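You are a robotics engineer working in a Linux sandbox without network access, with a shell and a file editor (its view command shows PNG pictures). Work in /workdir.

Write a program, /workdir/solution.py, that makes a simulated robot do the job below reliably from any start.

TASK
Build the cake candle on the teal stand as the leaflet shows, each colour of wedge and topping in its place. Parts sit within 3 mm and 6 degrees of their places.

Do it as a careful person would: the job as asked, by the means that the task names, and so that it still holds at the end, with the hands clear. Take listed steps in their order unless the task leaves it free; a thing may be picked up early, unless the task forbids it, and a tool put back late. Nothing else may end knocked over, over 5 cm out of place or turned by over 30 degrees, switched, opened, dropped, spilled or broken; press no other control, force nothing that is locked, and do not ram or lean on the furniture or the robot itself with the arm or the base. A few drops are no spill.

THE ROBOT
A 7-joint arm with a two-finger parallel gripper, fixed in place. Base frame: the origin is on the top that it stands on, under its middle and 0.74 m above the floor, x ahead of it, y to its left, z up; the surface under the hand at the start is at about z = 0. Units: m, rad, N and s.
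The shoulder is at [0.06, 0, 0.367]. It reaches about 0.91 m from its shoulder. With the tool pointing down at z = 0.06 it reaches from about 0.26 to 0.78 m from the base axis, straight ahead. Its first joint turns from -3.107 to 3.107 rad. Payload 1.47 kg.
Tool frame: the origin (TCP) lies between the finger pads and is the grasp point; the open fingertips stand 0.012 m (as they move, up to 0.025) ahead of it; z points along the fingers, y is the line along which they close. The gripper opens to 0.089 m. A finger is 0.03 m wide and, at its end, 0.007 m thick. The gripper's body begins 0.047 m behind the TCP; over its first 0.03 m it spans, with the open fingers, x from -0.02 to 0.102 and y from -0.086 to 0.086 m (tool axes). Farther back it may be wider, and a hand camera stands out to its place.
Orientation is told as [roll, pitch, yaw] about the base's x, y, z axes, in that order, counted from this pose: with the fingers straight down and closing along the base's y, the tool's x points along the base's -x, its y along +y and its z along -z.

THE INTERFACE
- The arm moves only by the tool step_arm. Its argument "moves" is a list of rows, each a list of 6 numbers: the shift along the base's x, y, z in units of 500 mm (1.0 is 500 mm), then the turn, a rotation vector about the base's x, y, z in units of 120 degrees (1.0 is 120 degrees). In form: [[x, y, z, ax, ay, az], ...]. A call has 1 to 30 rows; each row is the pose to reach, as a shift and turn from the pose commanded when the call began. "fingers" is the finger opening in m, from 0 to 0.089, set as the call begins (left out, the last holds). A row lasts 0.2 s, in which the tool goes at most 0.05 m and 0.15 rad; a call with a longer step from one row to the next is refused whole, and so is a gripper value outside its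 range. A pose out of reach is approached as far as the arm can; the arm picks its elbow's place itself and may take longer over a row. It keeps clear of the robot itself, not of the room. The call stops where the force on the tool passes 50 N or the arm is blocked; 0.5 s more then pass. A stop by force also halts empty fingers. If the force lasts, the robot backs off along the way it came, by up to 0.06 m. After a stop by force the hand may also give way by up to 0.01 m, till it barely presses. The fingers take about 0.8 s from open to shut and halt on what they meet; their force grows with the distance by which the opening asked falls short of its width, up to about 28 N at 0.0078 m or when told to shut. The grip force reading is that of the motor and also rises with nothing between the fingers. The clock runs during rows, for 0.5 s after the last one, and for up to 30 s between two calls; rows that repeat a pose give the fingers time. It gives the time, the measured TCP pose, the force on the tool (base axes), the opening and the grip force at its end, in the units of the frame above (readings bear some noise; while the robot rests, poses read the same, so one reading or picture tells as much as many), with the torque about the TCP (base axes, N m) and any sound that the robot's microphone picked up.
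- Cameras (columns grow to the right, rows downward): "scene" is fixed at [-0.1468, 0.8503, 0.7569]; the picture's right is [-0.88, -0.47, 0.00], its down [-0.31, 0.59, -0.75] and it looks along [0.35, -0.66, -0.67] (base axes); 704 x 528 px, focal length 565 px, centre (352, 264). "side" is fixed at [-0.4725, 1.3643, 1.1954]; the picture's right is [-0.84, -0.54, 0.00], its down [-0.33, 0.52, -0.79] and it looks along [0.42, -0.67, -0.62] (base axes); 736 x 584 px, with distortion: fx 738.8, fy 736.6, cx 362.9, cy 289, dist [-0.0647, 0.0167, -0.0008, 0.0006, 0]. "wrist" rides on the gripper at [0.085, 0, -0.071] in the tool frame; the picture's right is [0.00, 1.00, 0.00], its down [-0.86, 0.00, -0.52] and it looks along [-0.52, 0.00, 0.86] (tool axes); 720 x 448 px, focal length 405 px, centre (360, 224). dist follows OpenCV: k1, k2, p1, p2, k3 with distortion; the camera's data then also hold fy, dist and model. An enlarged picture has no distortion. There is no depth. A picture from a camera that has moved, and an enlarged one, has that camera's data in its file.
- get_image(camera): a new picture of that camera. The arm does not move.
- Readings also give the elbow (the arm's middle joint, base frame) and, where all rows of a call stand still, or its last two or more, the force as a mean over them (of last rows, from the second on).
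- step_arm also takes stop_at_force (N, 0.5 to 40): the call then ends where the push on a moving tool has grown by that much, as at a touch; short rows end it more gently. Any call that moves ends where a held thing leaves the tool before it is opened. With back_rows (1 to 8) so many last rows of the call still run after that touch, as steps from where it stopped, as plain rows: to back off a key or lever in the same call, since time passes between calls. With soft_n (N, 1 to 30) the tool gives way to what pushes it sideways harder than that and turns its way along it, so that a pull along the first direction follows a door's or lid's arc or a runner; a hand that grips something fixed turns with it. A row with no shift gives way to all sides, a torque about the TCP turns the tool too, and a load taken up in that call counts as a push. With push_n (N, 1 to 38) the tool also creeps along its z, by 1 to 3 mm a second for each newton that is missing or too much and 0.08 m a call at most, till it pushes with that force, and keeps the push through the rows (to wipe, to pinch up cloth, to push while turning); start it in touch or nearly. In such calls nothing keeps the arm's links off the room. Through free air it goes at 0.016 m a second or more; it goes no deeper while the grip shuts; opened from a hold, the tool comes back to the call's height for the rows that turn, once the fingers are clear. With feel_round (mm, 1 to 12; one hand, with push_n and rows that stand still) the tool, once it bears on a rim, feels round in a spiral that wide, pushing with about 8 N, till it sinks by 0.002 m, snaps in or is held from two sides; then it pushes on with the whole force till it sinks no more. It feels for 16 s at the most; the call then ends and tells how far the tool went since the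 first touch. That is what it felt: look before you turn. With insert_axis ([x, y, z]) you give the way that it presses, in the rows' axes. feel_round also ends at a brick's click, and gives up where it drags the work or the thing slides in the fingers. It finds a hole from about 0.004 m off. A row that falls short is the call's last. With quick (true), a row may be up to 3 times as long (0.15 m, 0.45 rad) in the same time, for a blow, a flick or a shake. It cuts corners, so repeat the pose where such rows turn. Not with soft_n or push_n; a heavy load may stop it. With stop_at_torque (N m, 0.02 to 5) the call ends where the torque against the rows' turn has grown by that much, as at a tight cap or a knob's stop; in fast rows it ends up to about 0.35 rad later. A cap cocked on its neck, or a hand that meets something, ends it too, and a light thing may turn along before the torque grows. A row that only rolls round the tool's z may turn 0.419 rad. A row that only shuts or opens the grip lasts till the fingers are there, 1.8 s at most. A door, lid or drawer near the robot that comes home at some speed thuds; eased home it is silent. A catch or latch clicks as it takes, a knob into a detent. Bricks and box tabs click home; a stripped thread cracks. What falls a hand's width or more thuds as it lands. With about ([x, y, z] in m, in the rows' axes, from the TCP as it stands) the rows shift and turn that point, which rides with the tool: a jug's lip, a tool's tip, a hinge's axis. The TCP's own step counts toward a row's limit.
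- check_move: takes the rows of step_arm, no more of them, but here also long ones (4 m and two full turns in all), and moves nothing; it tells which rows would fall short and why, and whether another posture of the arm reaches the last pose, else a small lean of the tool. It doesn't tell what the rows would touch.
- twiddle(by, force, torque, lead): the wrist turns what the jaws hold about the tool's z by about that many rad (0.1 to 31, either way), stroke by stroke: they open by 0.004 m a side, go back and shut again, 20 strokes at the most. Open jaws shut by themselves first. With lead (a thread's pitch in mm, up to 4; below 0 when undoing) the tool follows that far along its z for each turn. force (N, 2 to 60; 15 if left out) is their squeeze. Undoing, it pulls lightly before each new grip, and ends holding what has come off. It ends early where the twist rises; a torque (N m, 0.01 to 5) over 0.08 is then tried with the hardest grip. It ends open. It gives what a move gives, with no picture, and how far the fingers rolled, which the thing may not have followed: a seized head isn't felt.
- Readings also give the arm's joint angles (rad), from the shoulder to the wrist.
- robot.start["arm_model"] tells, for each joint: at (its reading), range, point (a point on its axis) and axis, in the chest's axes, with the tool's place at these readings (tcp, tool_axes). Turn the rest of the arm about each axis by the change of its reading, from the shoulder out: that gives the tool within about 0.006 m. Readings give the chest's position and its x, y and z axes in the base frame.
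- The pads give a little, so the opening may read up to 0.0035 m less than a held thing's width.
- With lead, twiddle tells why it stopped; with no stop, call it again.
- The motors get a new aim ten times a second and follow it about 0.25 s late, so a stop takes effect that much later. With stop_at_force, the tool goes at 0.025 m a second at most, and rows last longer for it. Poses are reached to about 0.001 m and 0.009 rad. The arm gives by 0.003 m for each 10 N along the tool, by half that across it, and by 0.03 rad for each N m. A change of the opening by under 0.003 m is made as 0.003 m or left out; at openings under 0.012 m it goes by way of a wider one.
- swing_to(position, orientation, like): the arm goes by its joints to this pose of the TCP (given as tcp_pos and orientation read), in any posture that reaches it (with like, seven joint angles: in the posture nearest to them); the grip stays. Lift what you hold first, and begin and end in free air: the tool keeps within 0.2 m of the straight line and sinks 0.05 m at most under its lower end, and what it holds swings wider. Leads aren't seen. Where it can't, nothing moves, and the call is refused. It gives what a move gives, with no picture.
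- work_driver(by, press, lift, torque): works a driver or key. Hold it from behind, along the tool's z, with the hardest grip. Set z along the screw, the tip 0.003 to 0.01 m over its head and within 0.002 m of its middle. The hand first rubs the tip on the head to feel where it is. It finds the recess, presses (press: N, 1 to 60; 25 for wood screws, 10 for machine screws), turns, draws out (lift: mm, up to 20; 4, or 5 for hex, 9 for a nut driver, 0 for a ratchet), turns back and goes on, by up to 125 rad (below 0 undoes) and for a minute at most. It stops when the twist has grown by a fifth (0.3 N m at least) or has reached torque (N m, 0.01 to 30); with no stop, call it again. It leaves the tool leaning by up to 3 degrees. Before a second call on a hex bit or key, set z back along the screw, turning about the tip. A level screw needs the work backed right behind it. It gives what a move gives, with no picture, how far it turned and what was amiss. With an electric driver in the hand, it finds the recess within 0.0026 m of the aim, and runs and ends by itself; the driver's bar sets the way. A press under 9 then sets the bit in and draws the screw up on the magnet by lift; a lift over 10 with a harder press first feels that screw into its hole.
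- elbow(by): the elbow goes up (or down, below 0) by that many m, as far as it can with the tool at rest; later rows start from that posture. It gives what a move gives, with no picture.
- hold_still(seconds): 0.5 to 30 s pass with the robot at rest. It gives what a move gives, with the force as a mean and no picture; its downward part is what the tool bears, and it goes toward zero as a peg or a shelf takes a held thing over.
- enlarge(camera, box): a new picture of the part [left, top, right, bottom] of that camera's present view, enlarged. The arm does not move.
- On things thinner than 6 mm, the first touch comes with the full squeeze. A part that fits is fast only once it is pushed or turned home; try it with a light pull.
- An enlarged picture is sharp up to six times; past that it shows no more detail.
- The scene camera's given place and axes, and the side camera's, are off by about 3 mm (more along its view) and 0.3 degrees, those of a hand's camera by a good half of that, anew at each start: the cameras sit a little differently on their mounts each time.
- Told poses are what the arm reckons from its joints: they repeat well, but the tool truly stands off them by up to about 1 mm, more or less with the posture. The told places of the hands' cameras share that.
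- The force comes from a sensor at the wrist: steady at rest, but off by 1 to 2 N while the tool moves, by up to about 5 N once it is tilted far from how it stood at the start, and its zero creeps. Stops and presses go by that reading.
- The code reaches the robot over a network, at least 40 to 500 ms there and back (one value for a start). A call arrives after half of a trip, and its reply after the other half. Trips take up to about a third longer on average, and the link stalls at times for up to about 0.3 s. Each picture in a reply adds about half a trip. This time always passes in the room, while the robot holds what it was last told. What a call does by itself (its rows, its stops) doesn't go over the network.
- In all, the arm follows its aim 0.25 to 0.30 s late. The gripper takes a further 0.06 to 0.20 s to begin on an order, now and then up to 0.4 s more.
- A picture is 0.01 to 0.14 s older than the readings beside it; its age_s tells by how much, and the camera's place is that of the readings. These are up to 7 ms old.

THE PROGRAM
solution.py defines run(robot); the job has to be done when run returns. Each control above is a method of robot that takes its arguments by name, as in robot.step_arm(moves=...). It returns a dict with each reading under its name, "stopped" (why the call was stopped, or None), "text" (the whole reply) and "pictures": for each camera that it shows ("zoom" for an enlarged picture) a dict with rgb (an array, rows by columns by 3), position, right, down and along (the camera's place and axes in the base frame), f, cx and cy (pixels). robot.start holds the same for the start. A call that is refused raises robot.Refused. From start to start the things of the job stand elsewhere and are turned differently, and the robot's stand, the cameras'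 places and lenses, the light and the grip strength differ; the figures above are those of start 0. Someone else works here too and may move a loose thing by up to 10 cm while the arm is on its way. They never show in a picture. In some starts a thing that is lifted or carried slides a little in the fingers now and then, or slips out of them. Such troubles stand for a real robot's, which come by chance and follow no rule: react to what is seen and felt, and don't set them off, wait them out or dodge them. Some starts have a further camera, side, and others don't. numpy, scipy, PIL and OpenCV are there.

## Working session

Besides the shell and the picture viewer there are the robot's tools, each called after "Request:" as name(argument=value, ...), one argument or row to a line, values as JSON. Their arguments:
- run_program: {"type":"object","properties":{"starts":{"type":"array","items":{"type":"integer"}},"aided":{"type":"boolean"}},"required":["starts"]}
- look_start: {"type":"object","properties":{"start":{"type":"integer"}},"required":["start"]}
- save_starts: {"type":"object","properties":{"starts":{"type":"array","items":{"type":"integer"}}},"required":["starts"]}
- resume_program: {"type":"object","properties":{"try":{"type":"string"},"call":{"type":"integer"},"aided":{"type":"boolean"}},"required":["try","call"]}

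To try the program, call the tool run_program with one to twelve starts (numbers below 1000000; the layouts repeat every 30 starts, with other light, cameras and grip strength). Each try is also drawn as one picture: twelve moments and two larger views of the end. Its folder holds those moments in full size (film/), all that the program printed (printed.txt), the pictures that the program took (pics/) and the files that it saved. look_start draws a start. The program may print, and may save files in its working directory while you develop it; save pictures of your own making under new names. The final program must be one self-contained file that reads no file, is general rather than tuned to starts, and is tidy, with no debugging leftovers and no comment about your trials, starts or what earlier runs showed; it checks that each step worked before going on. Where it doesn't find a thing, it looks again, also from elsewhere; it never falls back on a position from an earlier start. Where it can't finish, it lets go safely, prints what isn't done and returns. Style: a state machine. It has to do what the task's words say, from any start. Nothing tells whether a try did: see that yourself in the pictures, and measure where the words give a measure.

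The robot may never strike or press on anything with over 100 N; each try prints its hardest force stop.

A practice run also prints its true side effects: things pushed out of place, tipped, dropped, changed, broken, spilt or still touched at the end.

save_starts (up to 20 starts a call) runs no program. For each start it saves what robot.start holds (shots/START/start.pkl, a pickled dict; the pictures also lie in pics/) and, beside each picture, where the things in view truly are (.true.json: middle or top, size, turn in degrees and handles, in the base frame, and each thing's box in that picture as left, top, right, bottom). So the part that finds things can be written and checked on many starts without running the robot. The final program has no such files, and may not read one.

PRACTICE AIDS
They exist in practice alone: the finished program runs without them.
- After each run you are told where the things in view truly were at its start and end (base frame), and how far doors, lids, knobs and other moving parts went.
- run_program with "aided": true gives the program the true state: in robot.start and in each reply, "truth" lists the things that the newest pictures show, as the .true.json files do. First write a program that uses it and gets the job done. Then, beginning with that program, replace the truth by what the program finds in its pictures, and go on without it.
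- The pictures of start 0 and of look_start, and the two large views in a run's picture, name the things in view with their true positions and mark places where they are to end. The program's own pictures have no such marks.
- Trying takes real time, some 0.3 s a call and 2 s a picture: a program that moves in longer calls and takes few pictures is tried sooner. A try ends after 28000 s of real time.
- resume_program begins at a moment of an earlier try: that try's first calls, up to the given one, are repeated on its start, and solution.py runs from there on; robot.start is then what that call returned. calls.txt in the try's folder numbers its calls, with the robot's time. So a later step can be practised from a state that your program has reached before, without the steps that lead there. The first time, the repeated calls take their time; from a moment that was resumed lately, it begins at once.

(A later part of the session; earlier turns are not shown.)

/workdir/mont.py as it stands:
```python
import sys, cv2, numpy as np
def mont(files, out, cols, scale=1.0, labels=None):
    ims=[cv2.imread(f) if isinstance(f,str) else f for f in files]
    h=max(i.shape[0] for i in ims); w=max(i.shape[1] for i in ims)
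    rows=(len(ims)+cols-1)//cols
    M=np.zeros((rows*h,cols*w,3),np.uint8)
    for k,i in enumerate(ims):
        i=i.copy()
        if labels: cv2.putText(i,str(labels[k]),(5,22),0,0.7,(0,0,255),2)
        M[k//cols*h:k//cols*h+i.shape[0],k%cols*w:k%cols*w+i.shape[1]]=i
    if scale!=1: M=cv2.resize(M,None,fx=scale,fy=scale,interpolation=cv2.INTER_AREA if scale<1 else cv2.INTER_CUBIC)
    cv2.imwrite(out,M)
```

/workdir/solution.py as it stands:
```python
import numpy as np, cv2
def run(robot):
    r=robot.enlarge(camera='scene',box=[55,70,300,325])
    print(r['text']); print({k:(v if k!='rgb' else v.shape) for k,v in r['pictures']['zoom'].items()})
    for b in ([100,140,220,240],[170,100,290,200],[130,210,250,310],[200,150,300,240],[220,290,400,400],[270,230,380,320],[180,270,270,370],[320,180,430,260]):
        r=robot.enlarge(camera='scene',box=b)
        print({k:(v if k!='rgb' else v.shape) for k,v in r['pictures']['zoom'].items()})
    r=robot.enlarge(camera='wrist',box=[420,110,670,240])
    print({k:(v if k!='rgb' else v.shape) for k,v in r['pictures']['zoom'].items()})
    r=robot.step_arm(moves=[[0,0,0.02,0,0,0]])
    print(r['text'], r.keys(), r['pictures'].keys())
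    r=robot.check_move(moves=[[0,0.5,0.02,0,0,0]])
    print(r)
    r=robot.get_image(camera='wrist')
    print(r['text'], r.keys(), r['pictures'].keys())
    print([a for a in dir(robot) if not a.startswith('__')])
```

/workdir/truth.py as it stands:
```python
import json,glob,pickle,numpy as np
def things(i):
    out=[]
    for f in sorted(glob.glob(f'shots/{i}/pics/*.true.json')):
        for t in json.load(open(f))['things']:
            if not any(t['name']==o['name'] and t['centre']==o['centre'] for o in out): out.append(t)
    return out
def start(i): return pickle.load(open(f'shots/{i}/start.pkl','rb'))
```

View /workdir/tmp/a.png

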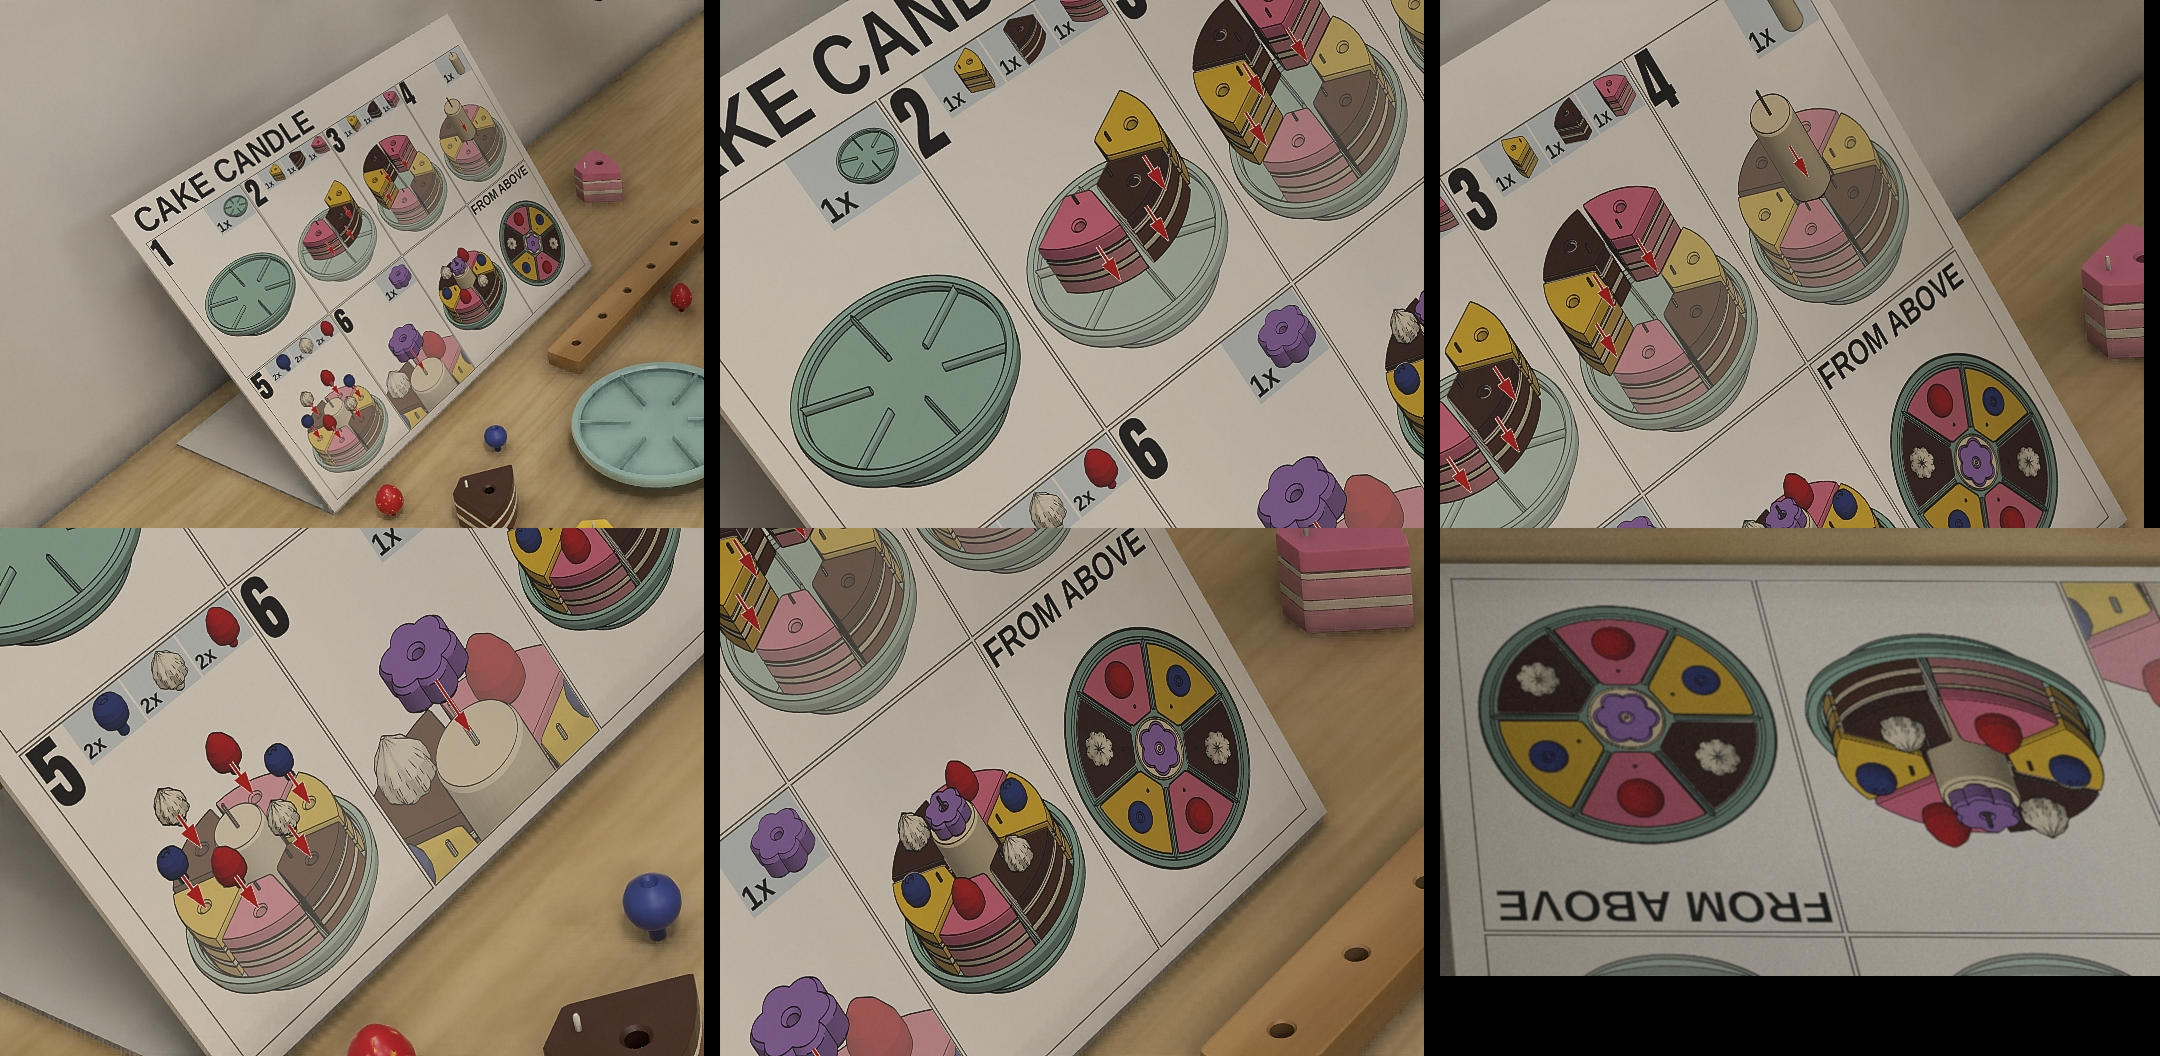

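View /workdir/tmp/b.png

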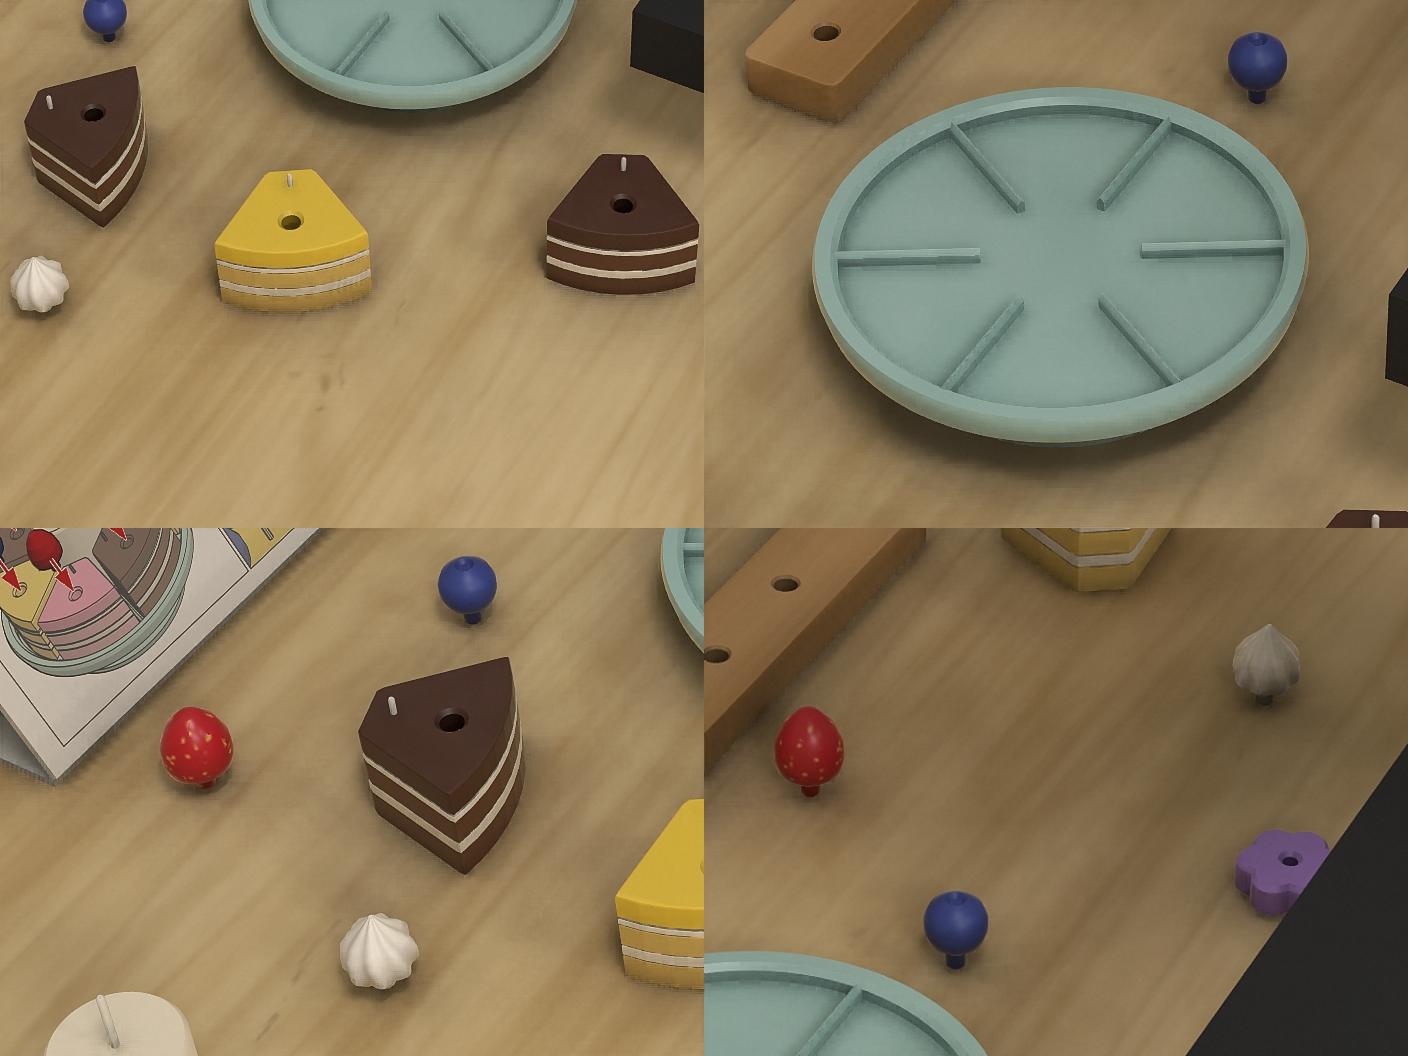

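```bash
cd /workdir
cat > plotlay.py <<'E'
from truth import *
import cv2
from mont import mont
col={'pink':(180,105,255),'brown':(30,50,110),'yellow':(0,200,230),'strawberry':(0,0,255),'blueberry':(255,0,0),'swirl':(150,150,150),'centre':(120,190,200),'flower':(200,0,160),'stand':(180,180,60),'rack':(60,130,200),'leaflet':(0,0,0),'dinner':(0,200,0)}
ims=[]
for i in range(30):
    S=330
    im=np.full((430,340,3),255,np.uint8)
    P=lambda x,y:(int(30+x*S),int(280-y*S*1))
    T=things(i)
    cy=np.mean([t['centre'][1] for t in T])
    P=lambda x,y:(int(30+x*S),int(215-(y-cy)*S))
    cv2.circle(im,P(0.06,0),int(.06*S),(0,0,0),1);cv2.circle(im,P(0.06,0),int(.2*S),(200,200,200),1)
    for t in T:
        c=[v for k,v in col.items() if k in t['name']][0]
        x,y,z=t['centre'];a=np.radians(t['yaw']);sx,sy,_=t['size']
        pts=[P(x+np.cos(a)*u*sx/2-np.sin(a)*v*sy/2,y+np.sin(a)*u*sx/2+np.cos(a)*v*sy/2) for u,v in((1,1),(1,-1),(-1,-1),(-1,1))]
        if 'stand' in t['name'] or 'candle' in t['name']: cv2.circle(im,P(x,y),int(sx/2*S),c,-1)
        elif 'leaflet' in t['name']: cv2.polylines(im,[np.array(pts)],True,c)
        else: cv2.fillPoly(im,[np.array(pts)],c)
        if t['tilt']>5: cv2.circle(im,P(x,y),9,(0,160,0),1)
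    ims.append(im)
mont(ims,'tmp/lay.png',8,0.75,list(range(30)))
rows=[]
for i in range(30):
    T=things(i); st=[t for t in T if 'stand' in t['name']]
    for t in T:
        if 'wax' in t['name'] or 'centre' in t['name']:
            rows.append((np.hypot(t['centre'][0]-.06,t['centre'][1]),i,t['name'],t['centre']))
rows.sort()
for r in rows[:14]+rows[-6:]: print(r)
E
python3 plotlay.py
```

```text
(np.float64(0.13077079184588583), 11, 'wax blueberry', [0.186, -0.035, 0.013])
(np.float64(0.13224220203853232), 9, 'wax strawberry', [0.192, 0.008, 0.018])
(np.float64(0.1325631924781536), 0, 'purple wax flower', [0.187, -0.038, 0.007])
(np.float64(0.14340502083260545), 8, 'wax blueberry', [0.198, -0.039, 0.013])
(np.float64(0.1451206394693739), 5, 'brown wax cake wedge', [0.186, 0.072, 0.024])
(np.float64(0.14600342461736984), 29, 'pink wax cake wedge', [0.206, 0.001, 0.024])
(np.float64(0.1476651617681029), 14, 'purple wax flower', [0.186, -0.077, 0.007])
(np.float64(0.15984054554461455), 17, 'brown wax cake wedge', [0.19, 0.093, 0.024])
(np.float64(0.1661114083980989), 7, 'pink wax cake wedge', [0.223, -0.032, 0.024])
(np.float64(0.16620770138594662), 16, 'purple wax flower', [0.224, -0.027, 0.007])
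(np.float64(0.16807438829280327), 11, 'brown wax cake wedge', [0.2, 0.093, 0.024])
(np.float64(0.16977926846349645), 1, 'pink wax cake wedge', [0.191, 0.108, 0.024])
(np.float64(0.17611927776367925), 25, 'wax cream swirl', [0.233, 0.033, 0.017])
(np.float64(0.17755280904564705), 19, 'pink wax cake wedge', [0.218, 0.081, 0.024])
(np.float64(0.806129021931353), 21, 'wax blueberry', [0.722, -0.46, 0.013])
(np.float64(0.8104918259920948), 1, 'cream centre candle', [0.196, 0.799, 0.045])
(np.float64(0.8115694671437559), 3, 'cream centre candle', [0.821, 0.282, 0.045])
(np.float64(0.8179101417637515), 14, 'yellow wax cake wedge', [0.739, -0.456, 0.024])
(np.float64(0.8350149699256895), 19, 'cream centre candle', [0.725, 0.505, 0.045])
(np.float64(0.8393449827097319), 18, 'yellow wax cake wedge', [0.87, -0.22, 0.024])
```

View /workdir/tmp/lay.png

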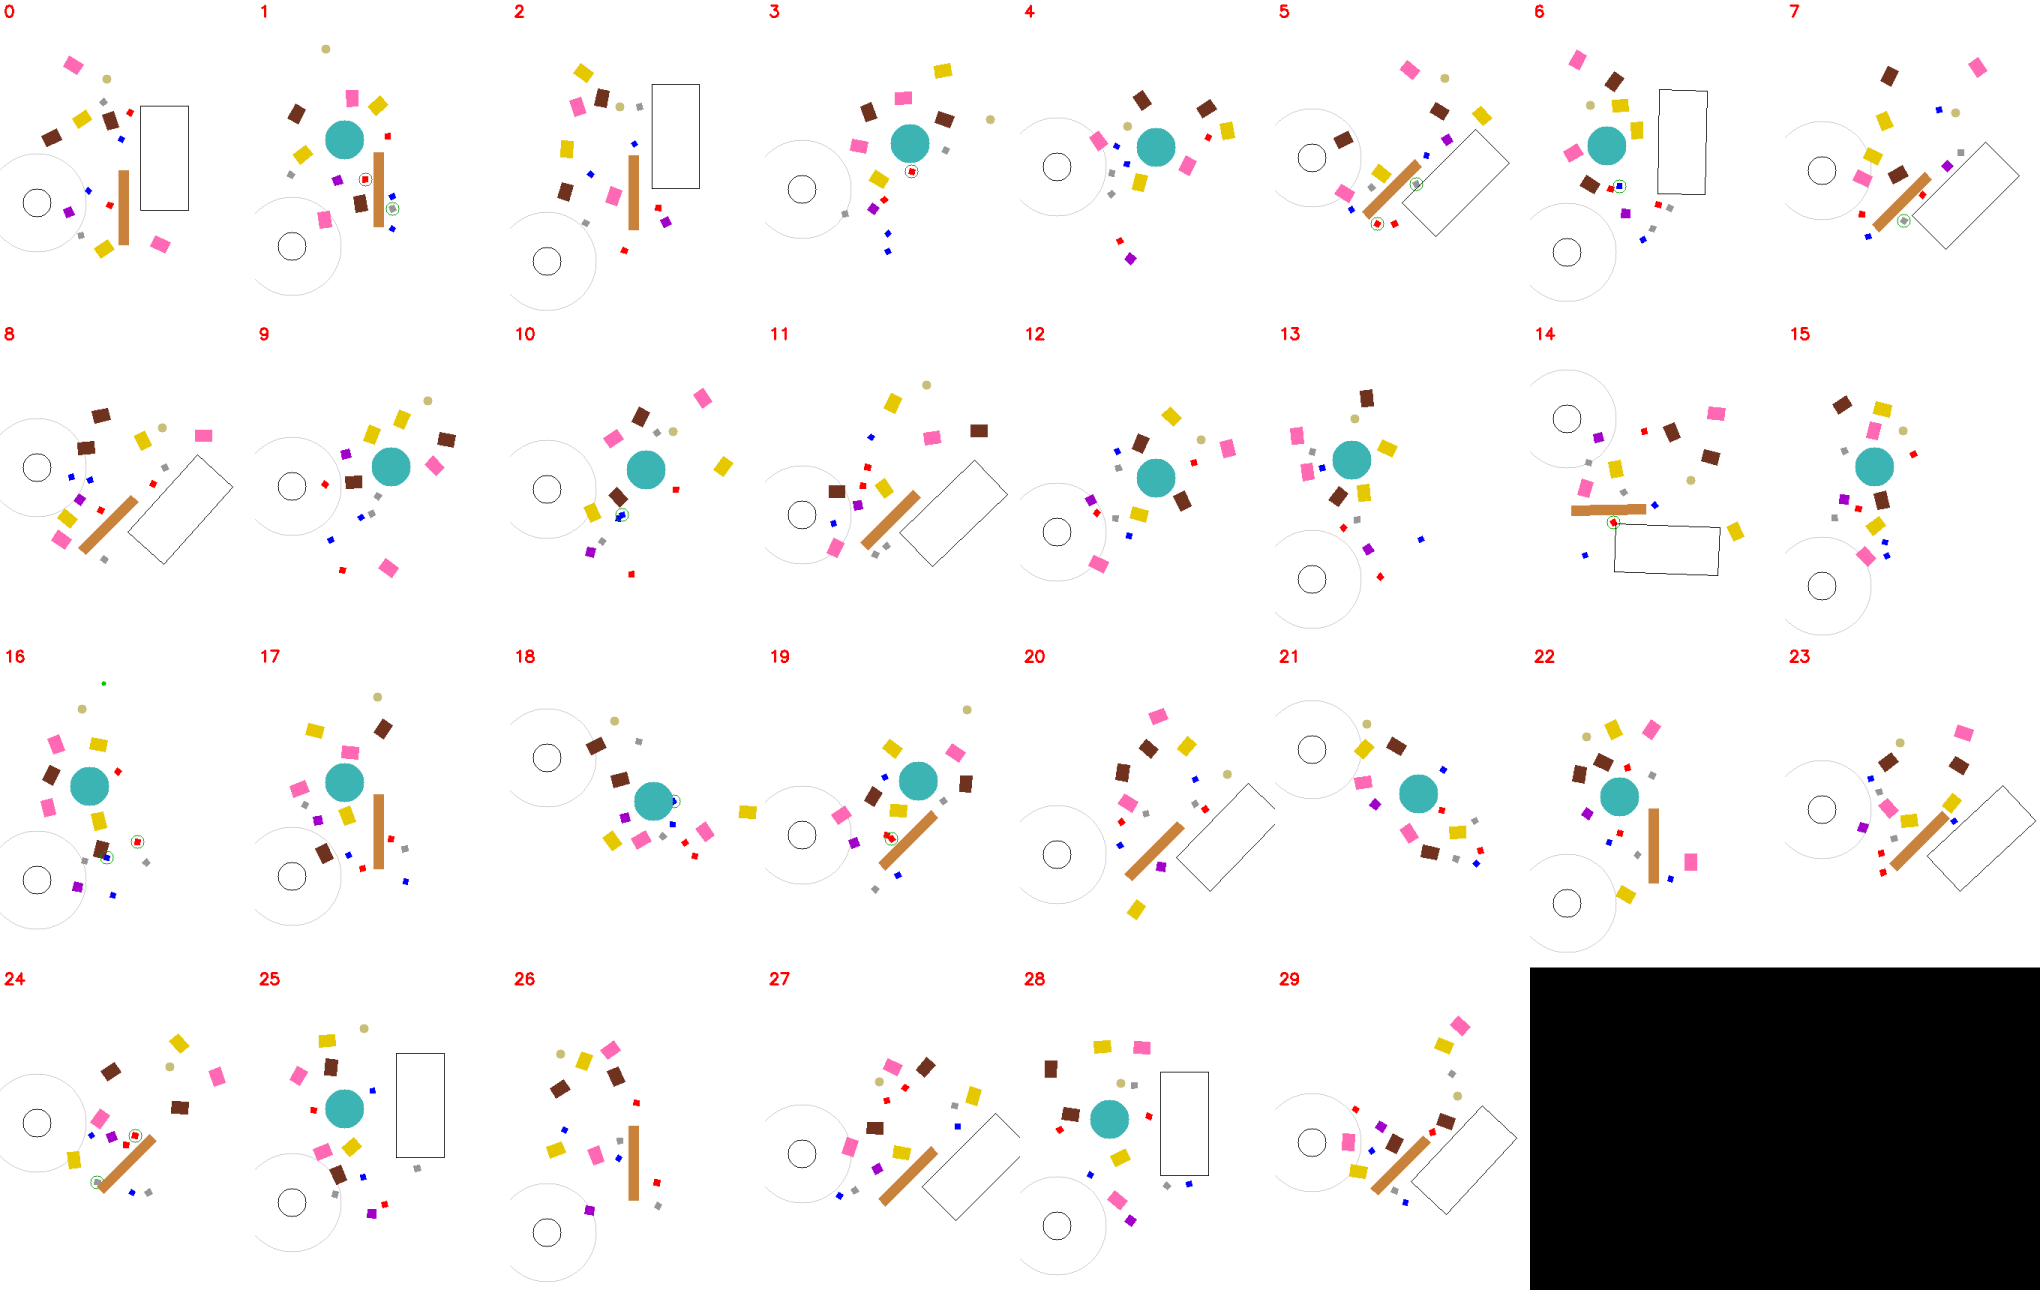

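View /workdir/runs/004_start0/film.png

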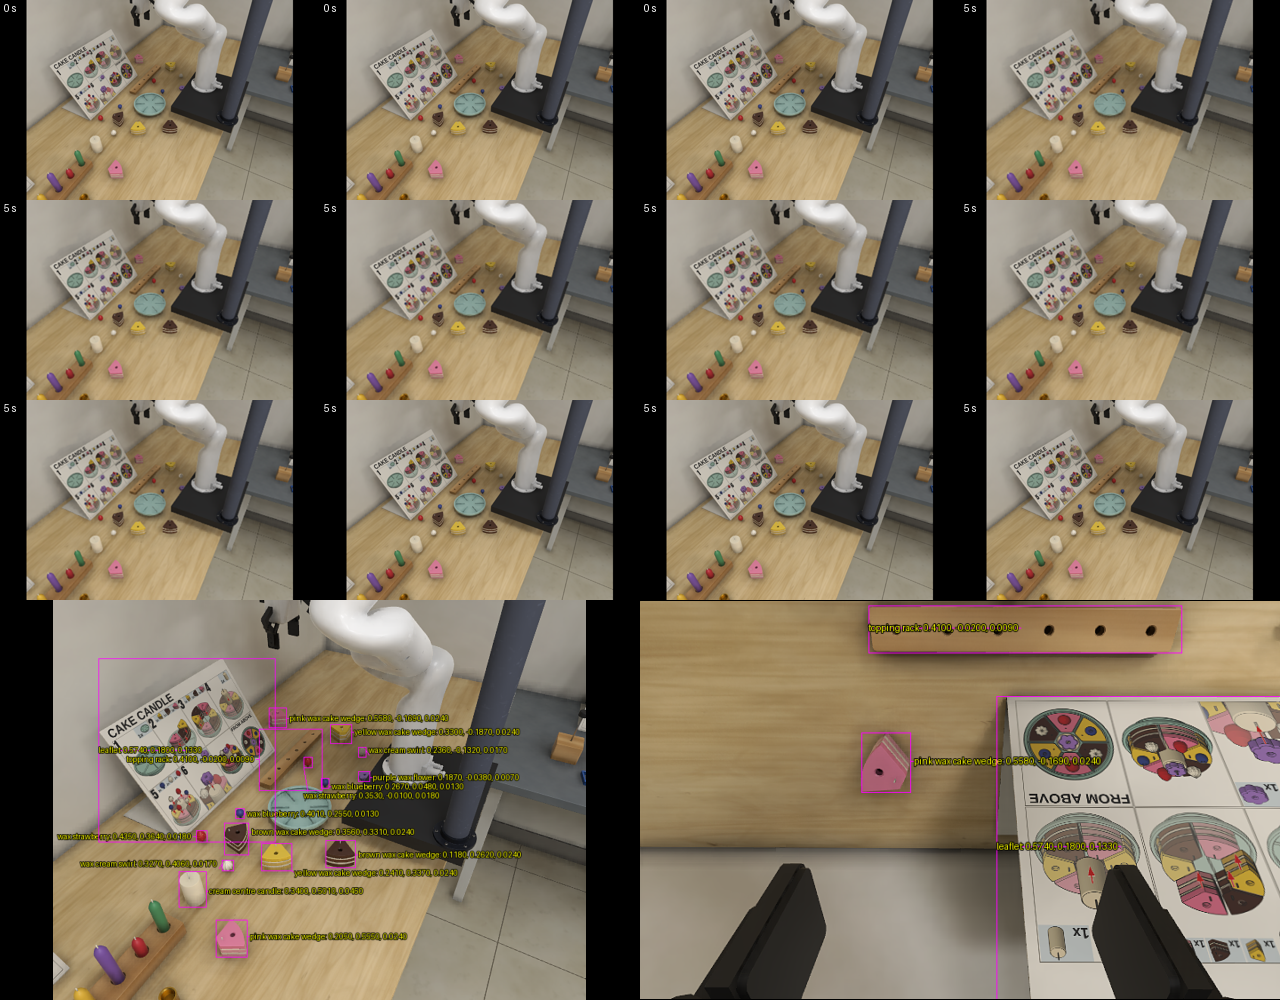

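```bash
cd /workdir
cat > geo.py <<'E'
import numpy as np, json, cv2
def cam(p):
    if isinstance(p,str):
        d=json.load(open(p.replace('.png','.json'))); d['rgb']=cv2.imread(p.replace('.json','.png'))[:,:,::-1].copy(); p=d
    return {k:(np.array(v,float) if k in('position','right','down','along') else v) for k,v in p.items()}
def proj(c,P):
    d=np.asarray(P,float)-c['position']; z=d@c['along']
    return np.stack([c['cx']+c['f']*(d@c['right'])/z,c['cy']+c['f']*(d@c['down'])/z],-1)
def ray(c,uv):
    uv=np.asarray(uv,float)
    d=c['along']+((uv[...,0:1]-c['cx'])/c['f'])*c['right']+((uv[...,1:2]-c['cy'])/c['f'])*c['down']
    return d/np.linalg.norm(d,axis=-1,keepdims=True)
def onz(c,uv,z):
    d=ray(c,uv); return c['position']+d*((z-c['position'][2])/d[...,2:3])
def tri(obs):
    A=np.zeros((3,3));b=np.zeros(3)
    for c,uv in obs:
        d=ray(c,uv);M=np.eye(3)-np.outer(d,d);A+=M;b+=M@c['position']
    return np.linalg.solve(A,b)
def ortho(c,z,x0,x1,y0,y1,res):
    xs=np.arange(x0,x1,res); ys=np.arange(y1,y0,-res)
    X,Y=np.meshgrid(xs,ys); uv=proj(c,np.stack([X,Y,np.full_like(X,z)],-1)).astype(np.float32)-0.5
    return cv2.remap(c['rgb'][:,:,::-1].copy(),uv[...,0],uv[...,1],cv2.INTER_CUBIC)
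E
python3 -c "
from geo import *; from mont import *
ims=[]
for i in (0,5,3,14,18,21,8,4):
    c=cam(f'shots/{i}/pics/000_scene.png')
    im=ortho(c,0.1,-0.3,0.3,-0.3,0.3,0.00125)
    im=(255*(im/255.)**0.6).astype(np.uint8)
    for k in range(0,480,40):
        im[k,::4]=(0,255,0) if k!=240 else (0,0,255); im[::4,k]=(0,255,0) if k!=240 else (0,0,255)
    ims.append(im)
mont(ims,'tmp/a.png',4)
mont([f'shots/{i}/pics/000_scene.png' for i in (14,18,21,19,16,24)],'tmp/b.png',3,0.9,(14,18,21,19,16,24))
"
```

```text
(no output)
```

View /workdir/tmp/a.png

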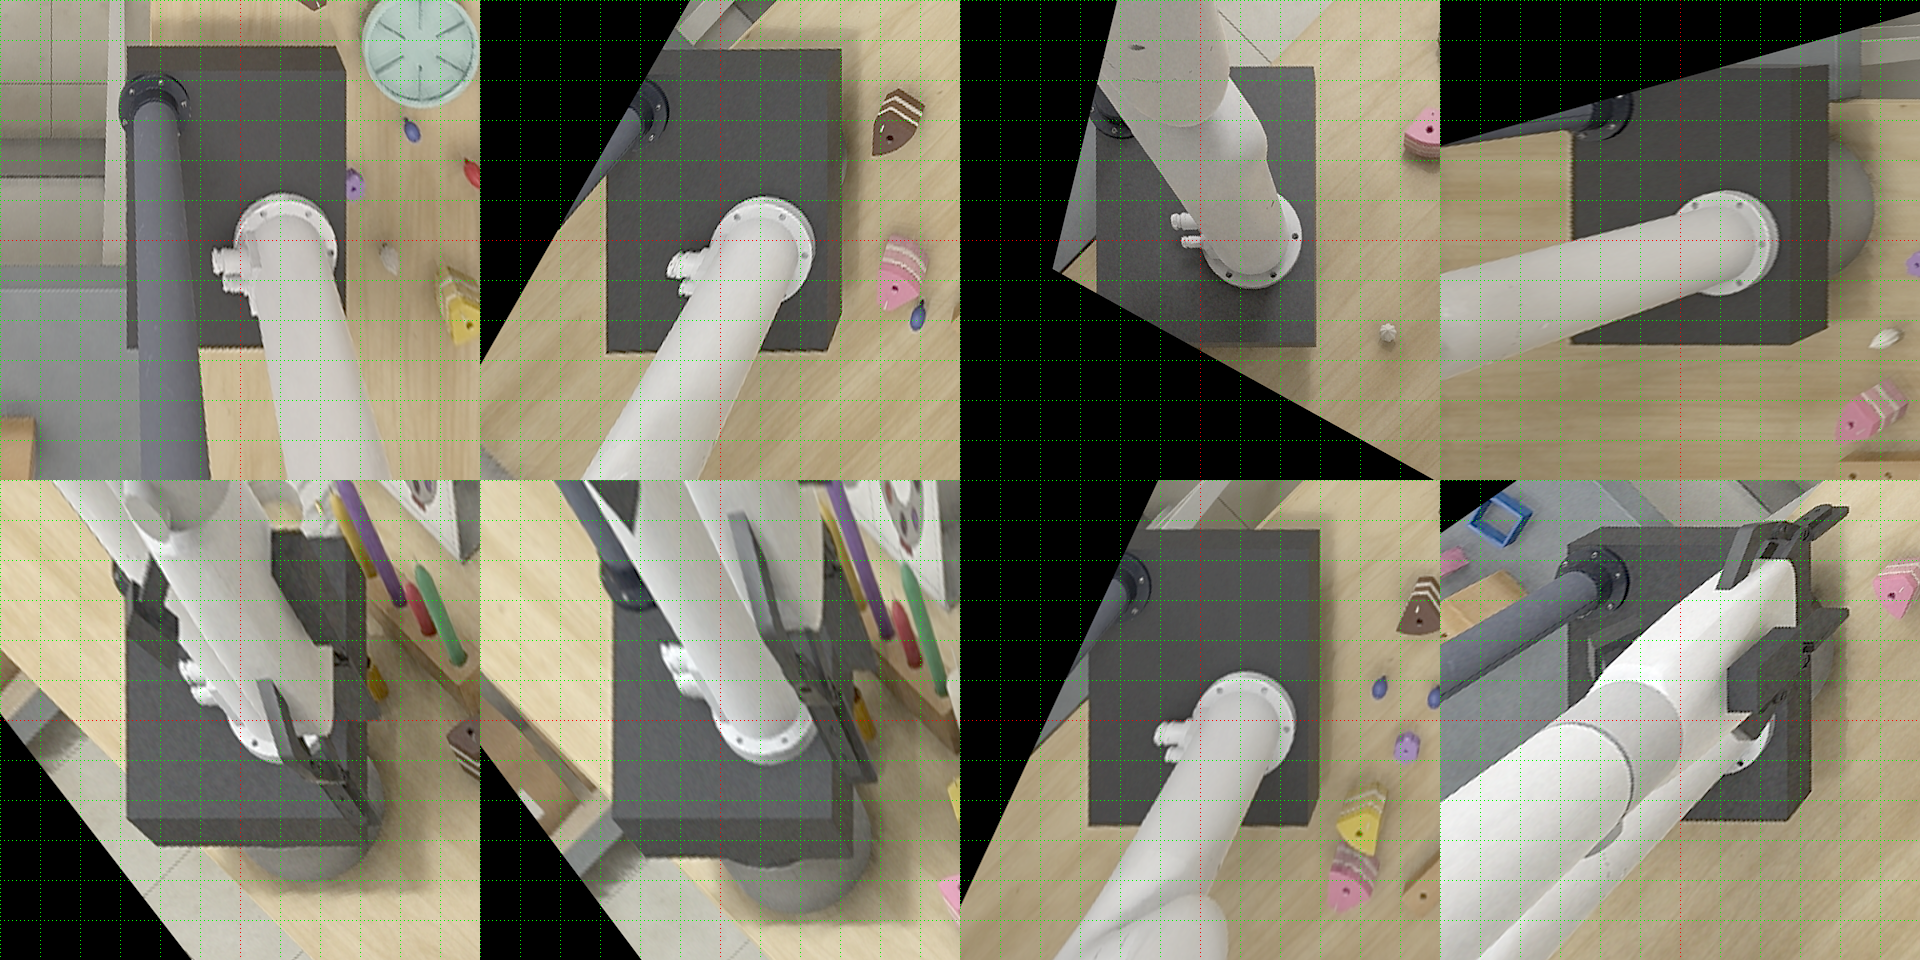

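View /workdir/tmp/b.png

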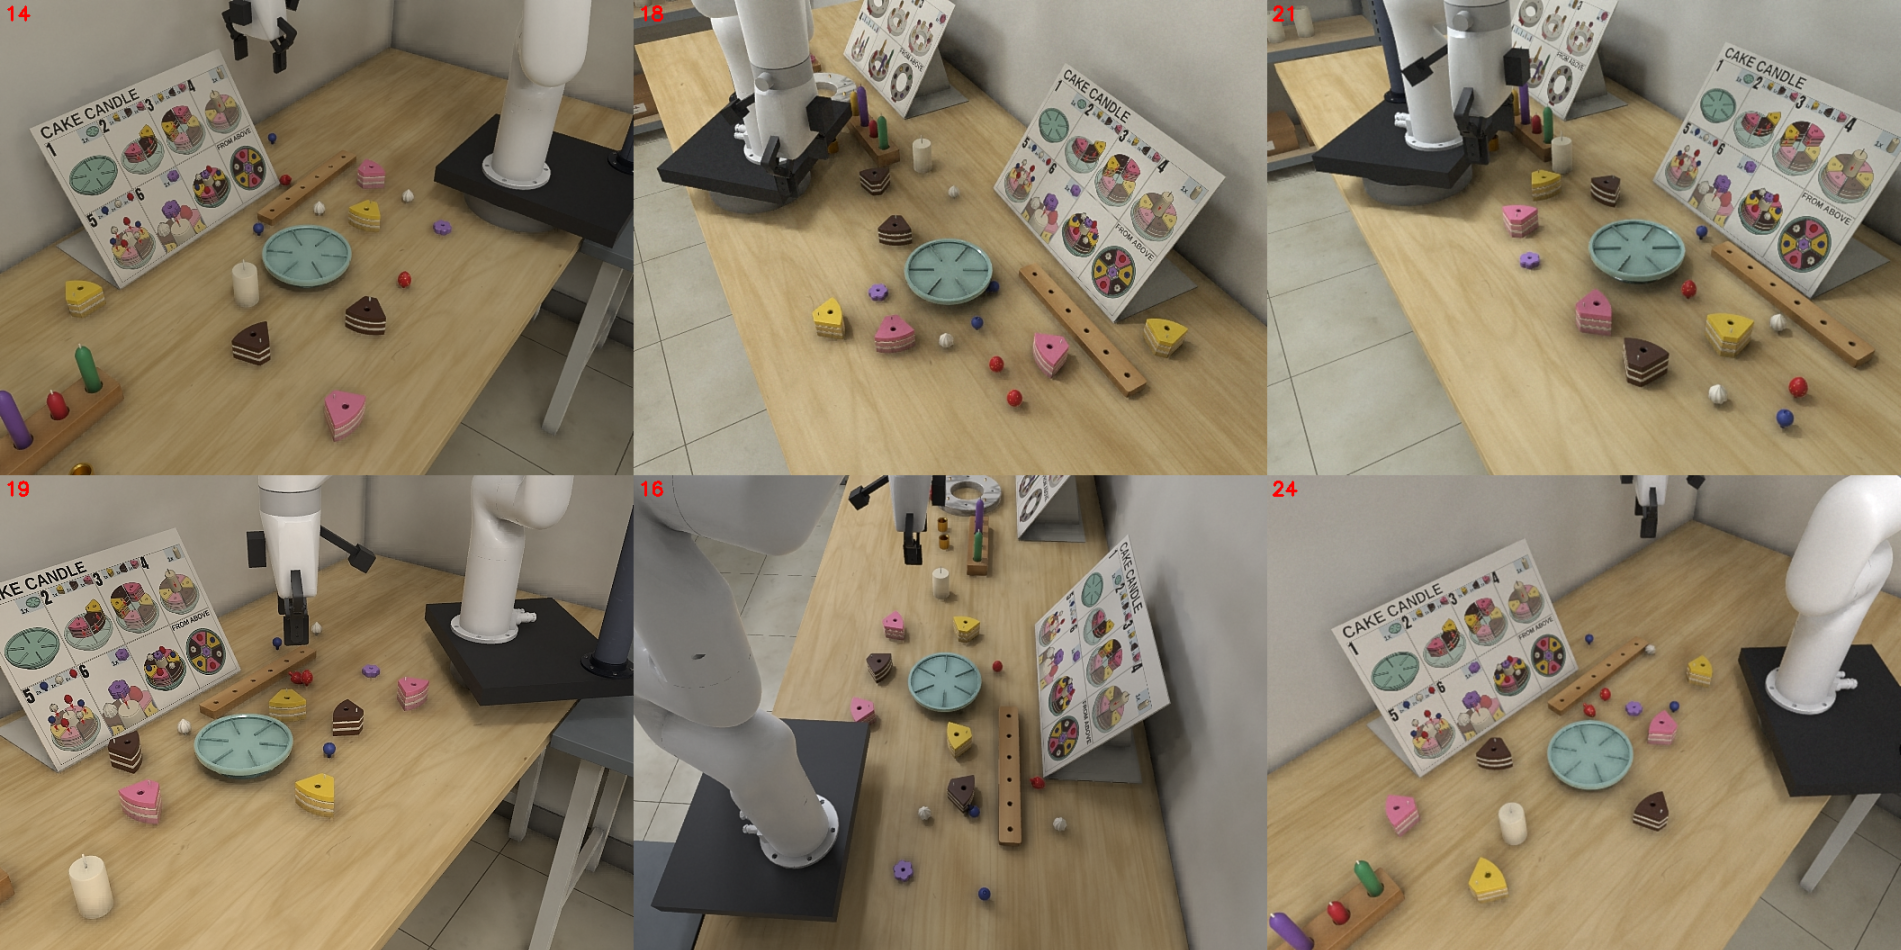

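```bash
cd /workdir
cat > base0.py <<'E'
import numpy as np, cv2, pickle
from scipy.spatial.transform import Rotation as Rot
R0=np.diag([-1.,1,-1])
def rpy(o): return Rot.from_euler('xyz',o).as_matrix()@R0
def torpy(R): return Rot.from_matrix(R@R0).as_euler('xyz').tolist()
def rv(v): return Rot.from_rotvec(v).as_matrix()
def Rz(a): return rv([0,0,a])
class A:
    def __init__(s,robot):
        s.r=robot; s.log=[]; s.take(robot.start); s.p=s.mp.copy(); s.R=s.mR.copy()
    def take(s,r):
        s.last=r; s.mp=np.array(r['tcp_pos']); s.mR=rpy(r['orientation']); s.q=np.array(r['joint angles'])
        s.log.append({k:v for k,v in r.items() if k not in('pictures','truth')})
    def go(s,p,R=None,v=0.04,w=0.14,hold=0,**kw):
        p=np.array(p,float); R=s.R if R is None else R
        while True:
            d=p-s.p; a=Rot.from_matrix(R@s.R.T).as_rotvec()
            n=max(1,int(np.ceil(max(np.linalg.norm(d)/v,np.linalg.norm(a)/w))))
            m=min(n,30-hold)
            rows=[list(d*k/n/0.5)+list(a*k/n/np.radians(120)) for k in range(1,m+1)]
            rows+=[rows[-1]]*hold
            r=s.r.step_arm(moves=[[float(x) for x in row] for row in rows],**kw); s.take(r)
            s.p=s.p+d*m/n; s.R=rv(a*m/n)@s.R
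            e=np.linalg.norm(s.mp-s.p)
            if r['stopped'] or e>0.004:
                print('STOP',r['stopped'],round(e,4),r['text'][:0]); s.p=s.mp.copy(); s.R=s.mR.copy(); return r
            if m==n: return r
    def swing(s,p,R,like=None):
        kw={} if like is None else {'like':[float(x) for x in like]}
        r=s.r.swing_to(position=[float(x) for x in p],orientation=torpy(R),**kw); s.take(r); s.p=np.array(p,float); s.R=R; return r
    def rep(s,t=''):
        print(t,s.last['clock'],np.round(s.mp,4),'err',np.round((s.mp-s.p)*1000,1),np.round(Rot.from_matrix(s.mR@s.R.T).as_rotvec()*1000),s.q,s.last['elbow'],s.last['wrist_force'],s.last['opening'])
def proj(c,P):
    d=np.asarray(P,float)-c['position']; z=d@c['along']
    return np.stack([c['cx']+c['f']*(d@c['right'])/z,c['cy']+c['f']*(d@c['down'])/z],-1)
def wcam(p,R):
    return dict(position=p+R@[.085,0,-.071],right=R@[0,1,0],down=R@[-.856,0,-.517],along=R@[-.517,0,.856],f=405.2,cx=360,cy=224)
def zoom(a,name,P,rad):
    c=wcam(a.mp,a.mR) if name=='wrist' else a.r.start['pictures'][name]
    u,v=proj(c,P); h=rad*c['f']/((np.array(P)-c['position'])@c['along'])
    W,H=(720,448) if name=='wrist' else c['rgb'].shape[1::-1]
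    box=[max(0,u-h*W/H),max(0,v-h),min(W,u+h*W/H),min(H,v+h)]
    return a.r.enlarge(camera=name,box=[int(round(b)) for b in box])['pictures']['zoom']
E
cat > exp1.py <<'E'
def run(robot):
    a=A(robot); a.rep('start')
    T=robot.start['truth']
    sc=robot.start['pictures']['scene']
    # hand held level in front of the scene camera
    p=np.array([0.12,0.52,0.42])
    a.go(p,R0); a.rep()
    los=p-sc['position']; los/=np.linalg.norm(los)
    yaw=np.arctan2(los[1],los[0])
    for name,y in (('side',yaw+np.pi/2),):
        # tool y along the line of sight
        h=np.array([np.cos(yaw),np.sin(yaw),0]); z=np.cross(np.cross(los,[0,0,-1]),los); z/=np.linalg.norm(z)
        R=np.c_[np.cross(los,z),los,z]
        if R[:,1]@R0[:,1]<0: R=R@Rz(np.pi)
        for k,RR in enumerate((R,R@Rz(np.pi/2))):
            a.go(p,RR); a.rep('view%d'%k)
            for f in (0.089,0.048,0.02,0.0):
                a.go(p,RR,fingers=f,hold=5); a.rep('f%g'%f)
                zoom(a,'scene',p,0.05)
                if f in(0.089,0.02): zoom(a,'scene',p-RR[:,2]*0.1,0.17)
                if k==0: robot.get_image(camera='wrist')
    pickle.dump(a.log,open('log.pkl','wb'))
E
cat base0.py exp1.py > solution.py
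```

```text
(no output)
```

Request:
run_program(
  starts=[1],
  aided=true,
)

```text
start 1: the program ran to its end; ended at 27 s after 27 calls; force stops 0; side effects: none; picture: runs/005_start1/film.png
truly, at the start (base frame, m): pink wax cake wedge middle [0.302, 0.598, 0.024], turned -178.0 degrees; wax strawberry middle [0.446, 0.445, 0.018], turned -89.0 degrees; brown wax cake wedge middle [0.336, 0.173, 0.024], turned -170.0 degrees; wax cream swirl middle [0.055, 0.289, 0.017], turned 147.0 degrees; yellow wax cake wedge middle [0.406, 0.569, 0.024], turned -47.0 degrees; wax blueberry middle [0.465, 0.203, 0.013], turned -155.0 degrees; pink wax cake wedge middle [0.191, 0.108, 0.024], turned -172.0 degrees; wax strawberry middle [0.355, 0.271, 0.012], turned -89.0 degrees; brown wax cake wedge middle [0.078, 0.535, 0.024], turned 151.0 degrees; wax cream swirl middle [0.466, 0.153, 0.011], turned -70.0 degrees; yellow wax cake wedge middle [0.104, 0.371, 0.024], turned -51.0 degrees; wax blueberry middle [0.464, 0.071, 0.013], turned 147.0 degrees; cream centre candle middle [0.196, 0.799, 0.045], turned -2.0 degrees; purple wax flower middle [0.242, 0.267, 0.007], turned 20.0 degrees; teal cake stand middle [0.27, 0.43, 0.018], turned -90.0 degrees; topping rack middle [0.41, 0.23, 0.009], turned -90.0 degrees
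truly, at the end (base frame, m): pink wax cake wedge middle [0.302, 0.598, 0.024], turned -178.0 degrees; wax strawberry middle [0.446, 0.445, 0.018], turned -89.0 degrees; brown wax cake wedge middle [0.336, 0.173, 0.024], turned -170.0 degrees; wax cream swirl middle [0.055, 0.289, 0.017], turned 147.0 degrees; yellow wax cake wedge middle [0.406, 0.569, 0.024], turned -47.0 degrees; wax blueberry middle [0.465, 0.203, 0.013], turned -155.0 degrees; pink wax cake wedge middle [0.191, 0.108, 0.024], turned -172.0 degrees; wax strawberry middle [0.355, 0.271, 0.012], turned -89.0 degrees; brown wax cake wedge middle [0.078, 0.535, 0.024], turned 151.0 degrees; wax cream swirl middle [0.466, 0.153, 0.011], turned -70.0 degrees; yellow wax cake wedge middle [0.104, 0.371, 0.024], turned -51.0 degrees; wax blueberry middle [0.464, 0.071, 0.013], turned 147.0 degrees; cream centre candle middle [0.196, 0.799, 0.045], turned -2.0 degrees; purple wax flower middle [0.242, 0.267, 0.007], turned 20.0 degrees; teal cake stand middle [0.27, 0.43, 0.018], turned -90.0 degrees
start 0.0 [0.1524 0.3957 0.2879] err [0. 0. 0.] [0. 0. 0.] [ 1.23  -0.164  0.108  2.335  0.021  0.97  -1.817] [0.056, 0.005, 0.6649] [0.0, 0.0, 0.0] 0.0887
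 1.6 [0.1203 0.5205 0.4198] err [ 0.3  0.5 -0.2] [-2.  0.  0.] [ 1.276  0.161  0.199  1.583 -0.033  1.403 -1.663] [0.0781, 0.0962, 0.6479] [0.2, -0.1, 0.2] 0.0887
view0 3.8 [0.1203 0.5202 0.4202] err [0.3 0.2 0.2] [ 4. -1.  0.] [ 1.223 -0.157  0.052  2.143  0.784  0.84  -2.937] [0.0599, 0.007, 0.6649] [-0.3, 0.6, -0.7] 0.0887
f0.089 5.6 [0.1202 0.5203 0.4202] err [0.2 0.3 0.2] [4. 0. 0.] [ 1.223 -0.157  0.052  2.143  0.782  0.84  -2.936] [0.059, 0.0069, 0.665] [-0.4, 0.7, -0.8] 0.0887
f0.048 8.2 [0.1202 0.5203 0.4202] err [0.2 0.3 0.2] [4. 0. 0.] [ 1.223 -0.157  0.052  2.143  0.782  0.84  -2.936] [0.059, 0.0069, 0.665] [-0.3, 0.8, -0.9] 0.0481
f0.02 10.7 [0.1201 0.5203 0.4202] err [0.1 0.3 0.2] [4. 0. 0.] [ 1.223 -0.157  0.052  2.143  0.782  0.84  -2.936] [0.059, 0.0069, 0.665] [-0.3, 0.7, -1.0] 0.02
f0 13.2 [0.1201 0.5203 0.4201] err [0.1 0.3 0.1] [4. 0. 0.] [ 1.223 -0.157  0.052  2.143  0.782  0.84  -2.936] [0.059, 0.0069, 0.665] [-0.4, 0.8, -0.9] 0.0
view1 16.5 [0.1199 0.5205 0.4202] err [-0.1  0.5  0.2] [-3. -6. -1.] [ 1.114 -0.155  0.157  2.138  0.789  0.853 -1.367] [0.0549, 0.0089, 0.6649] [-0.5, 0.7, -1.0] 0.0
f0.089 19.1 [0.1202 0.5202 0.42  ] err [0.2 0.2 0. ] [ 4. -0. -0.] [ 1.114 -0.157  0.155  2.142  0.801  0.85  -1.377] [0.0549, 0.0079, 0.6649] [-0.5, 0.5, -1.0] 0.0887
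f0.048 21.6 [0.1201 0.5203 0.4199] err [ 0.1  0.3 -0.1] [ 4. -1. -3.] [ 1.114 -0.157  0.155  2.142  0.801  0.85  -1.377] [0.0549, 0.0079, 0.6649] [-0.6, 0.5, -0.9] 0.0481
f0.02 23.9 [0.1202 0.5203 0.4199] err [ 0.2  0.3 -0.1] [ 4. -1. -3.] [ 1.114 -0.157  0.155  2.142  0.801  0.85  -1.377] [0.0549, 0.0079, 0.6649] [-0.5, 0.5, -1.0] 0.02
f0 26.4 [0.1201 0.5203 0.4199] err [ 0.1  0.3 -0.1] [ 4. -1. -3.] [ 1.114 -0.157  0.155  2.142  0.801  0.85  -1.377] [0.0549, 0.0079, 0.6649] [-0.6, 0.7, -0.9] 0.0
```

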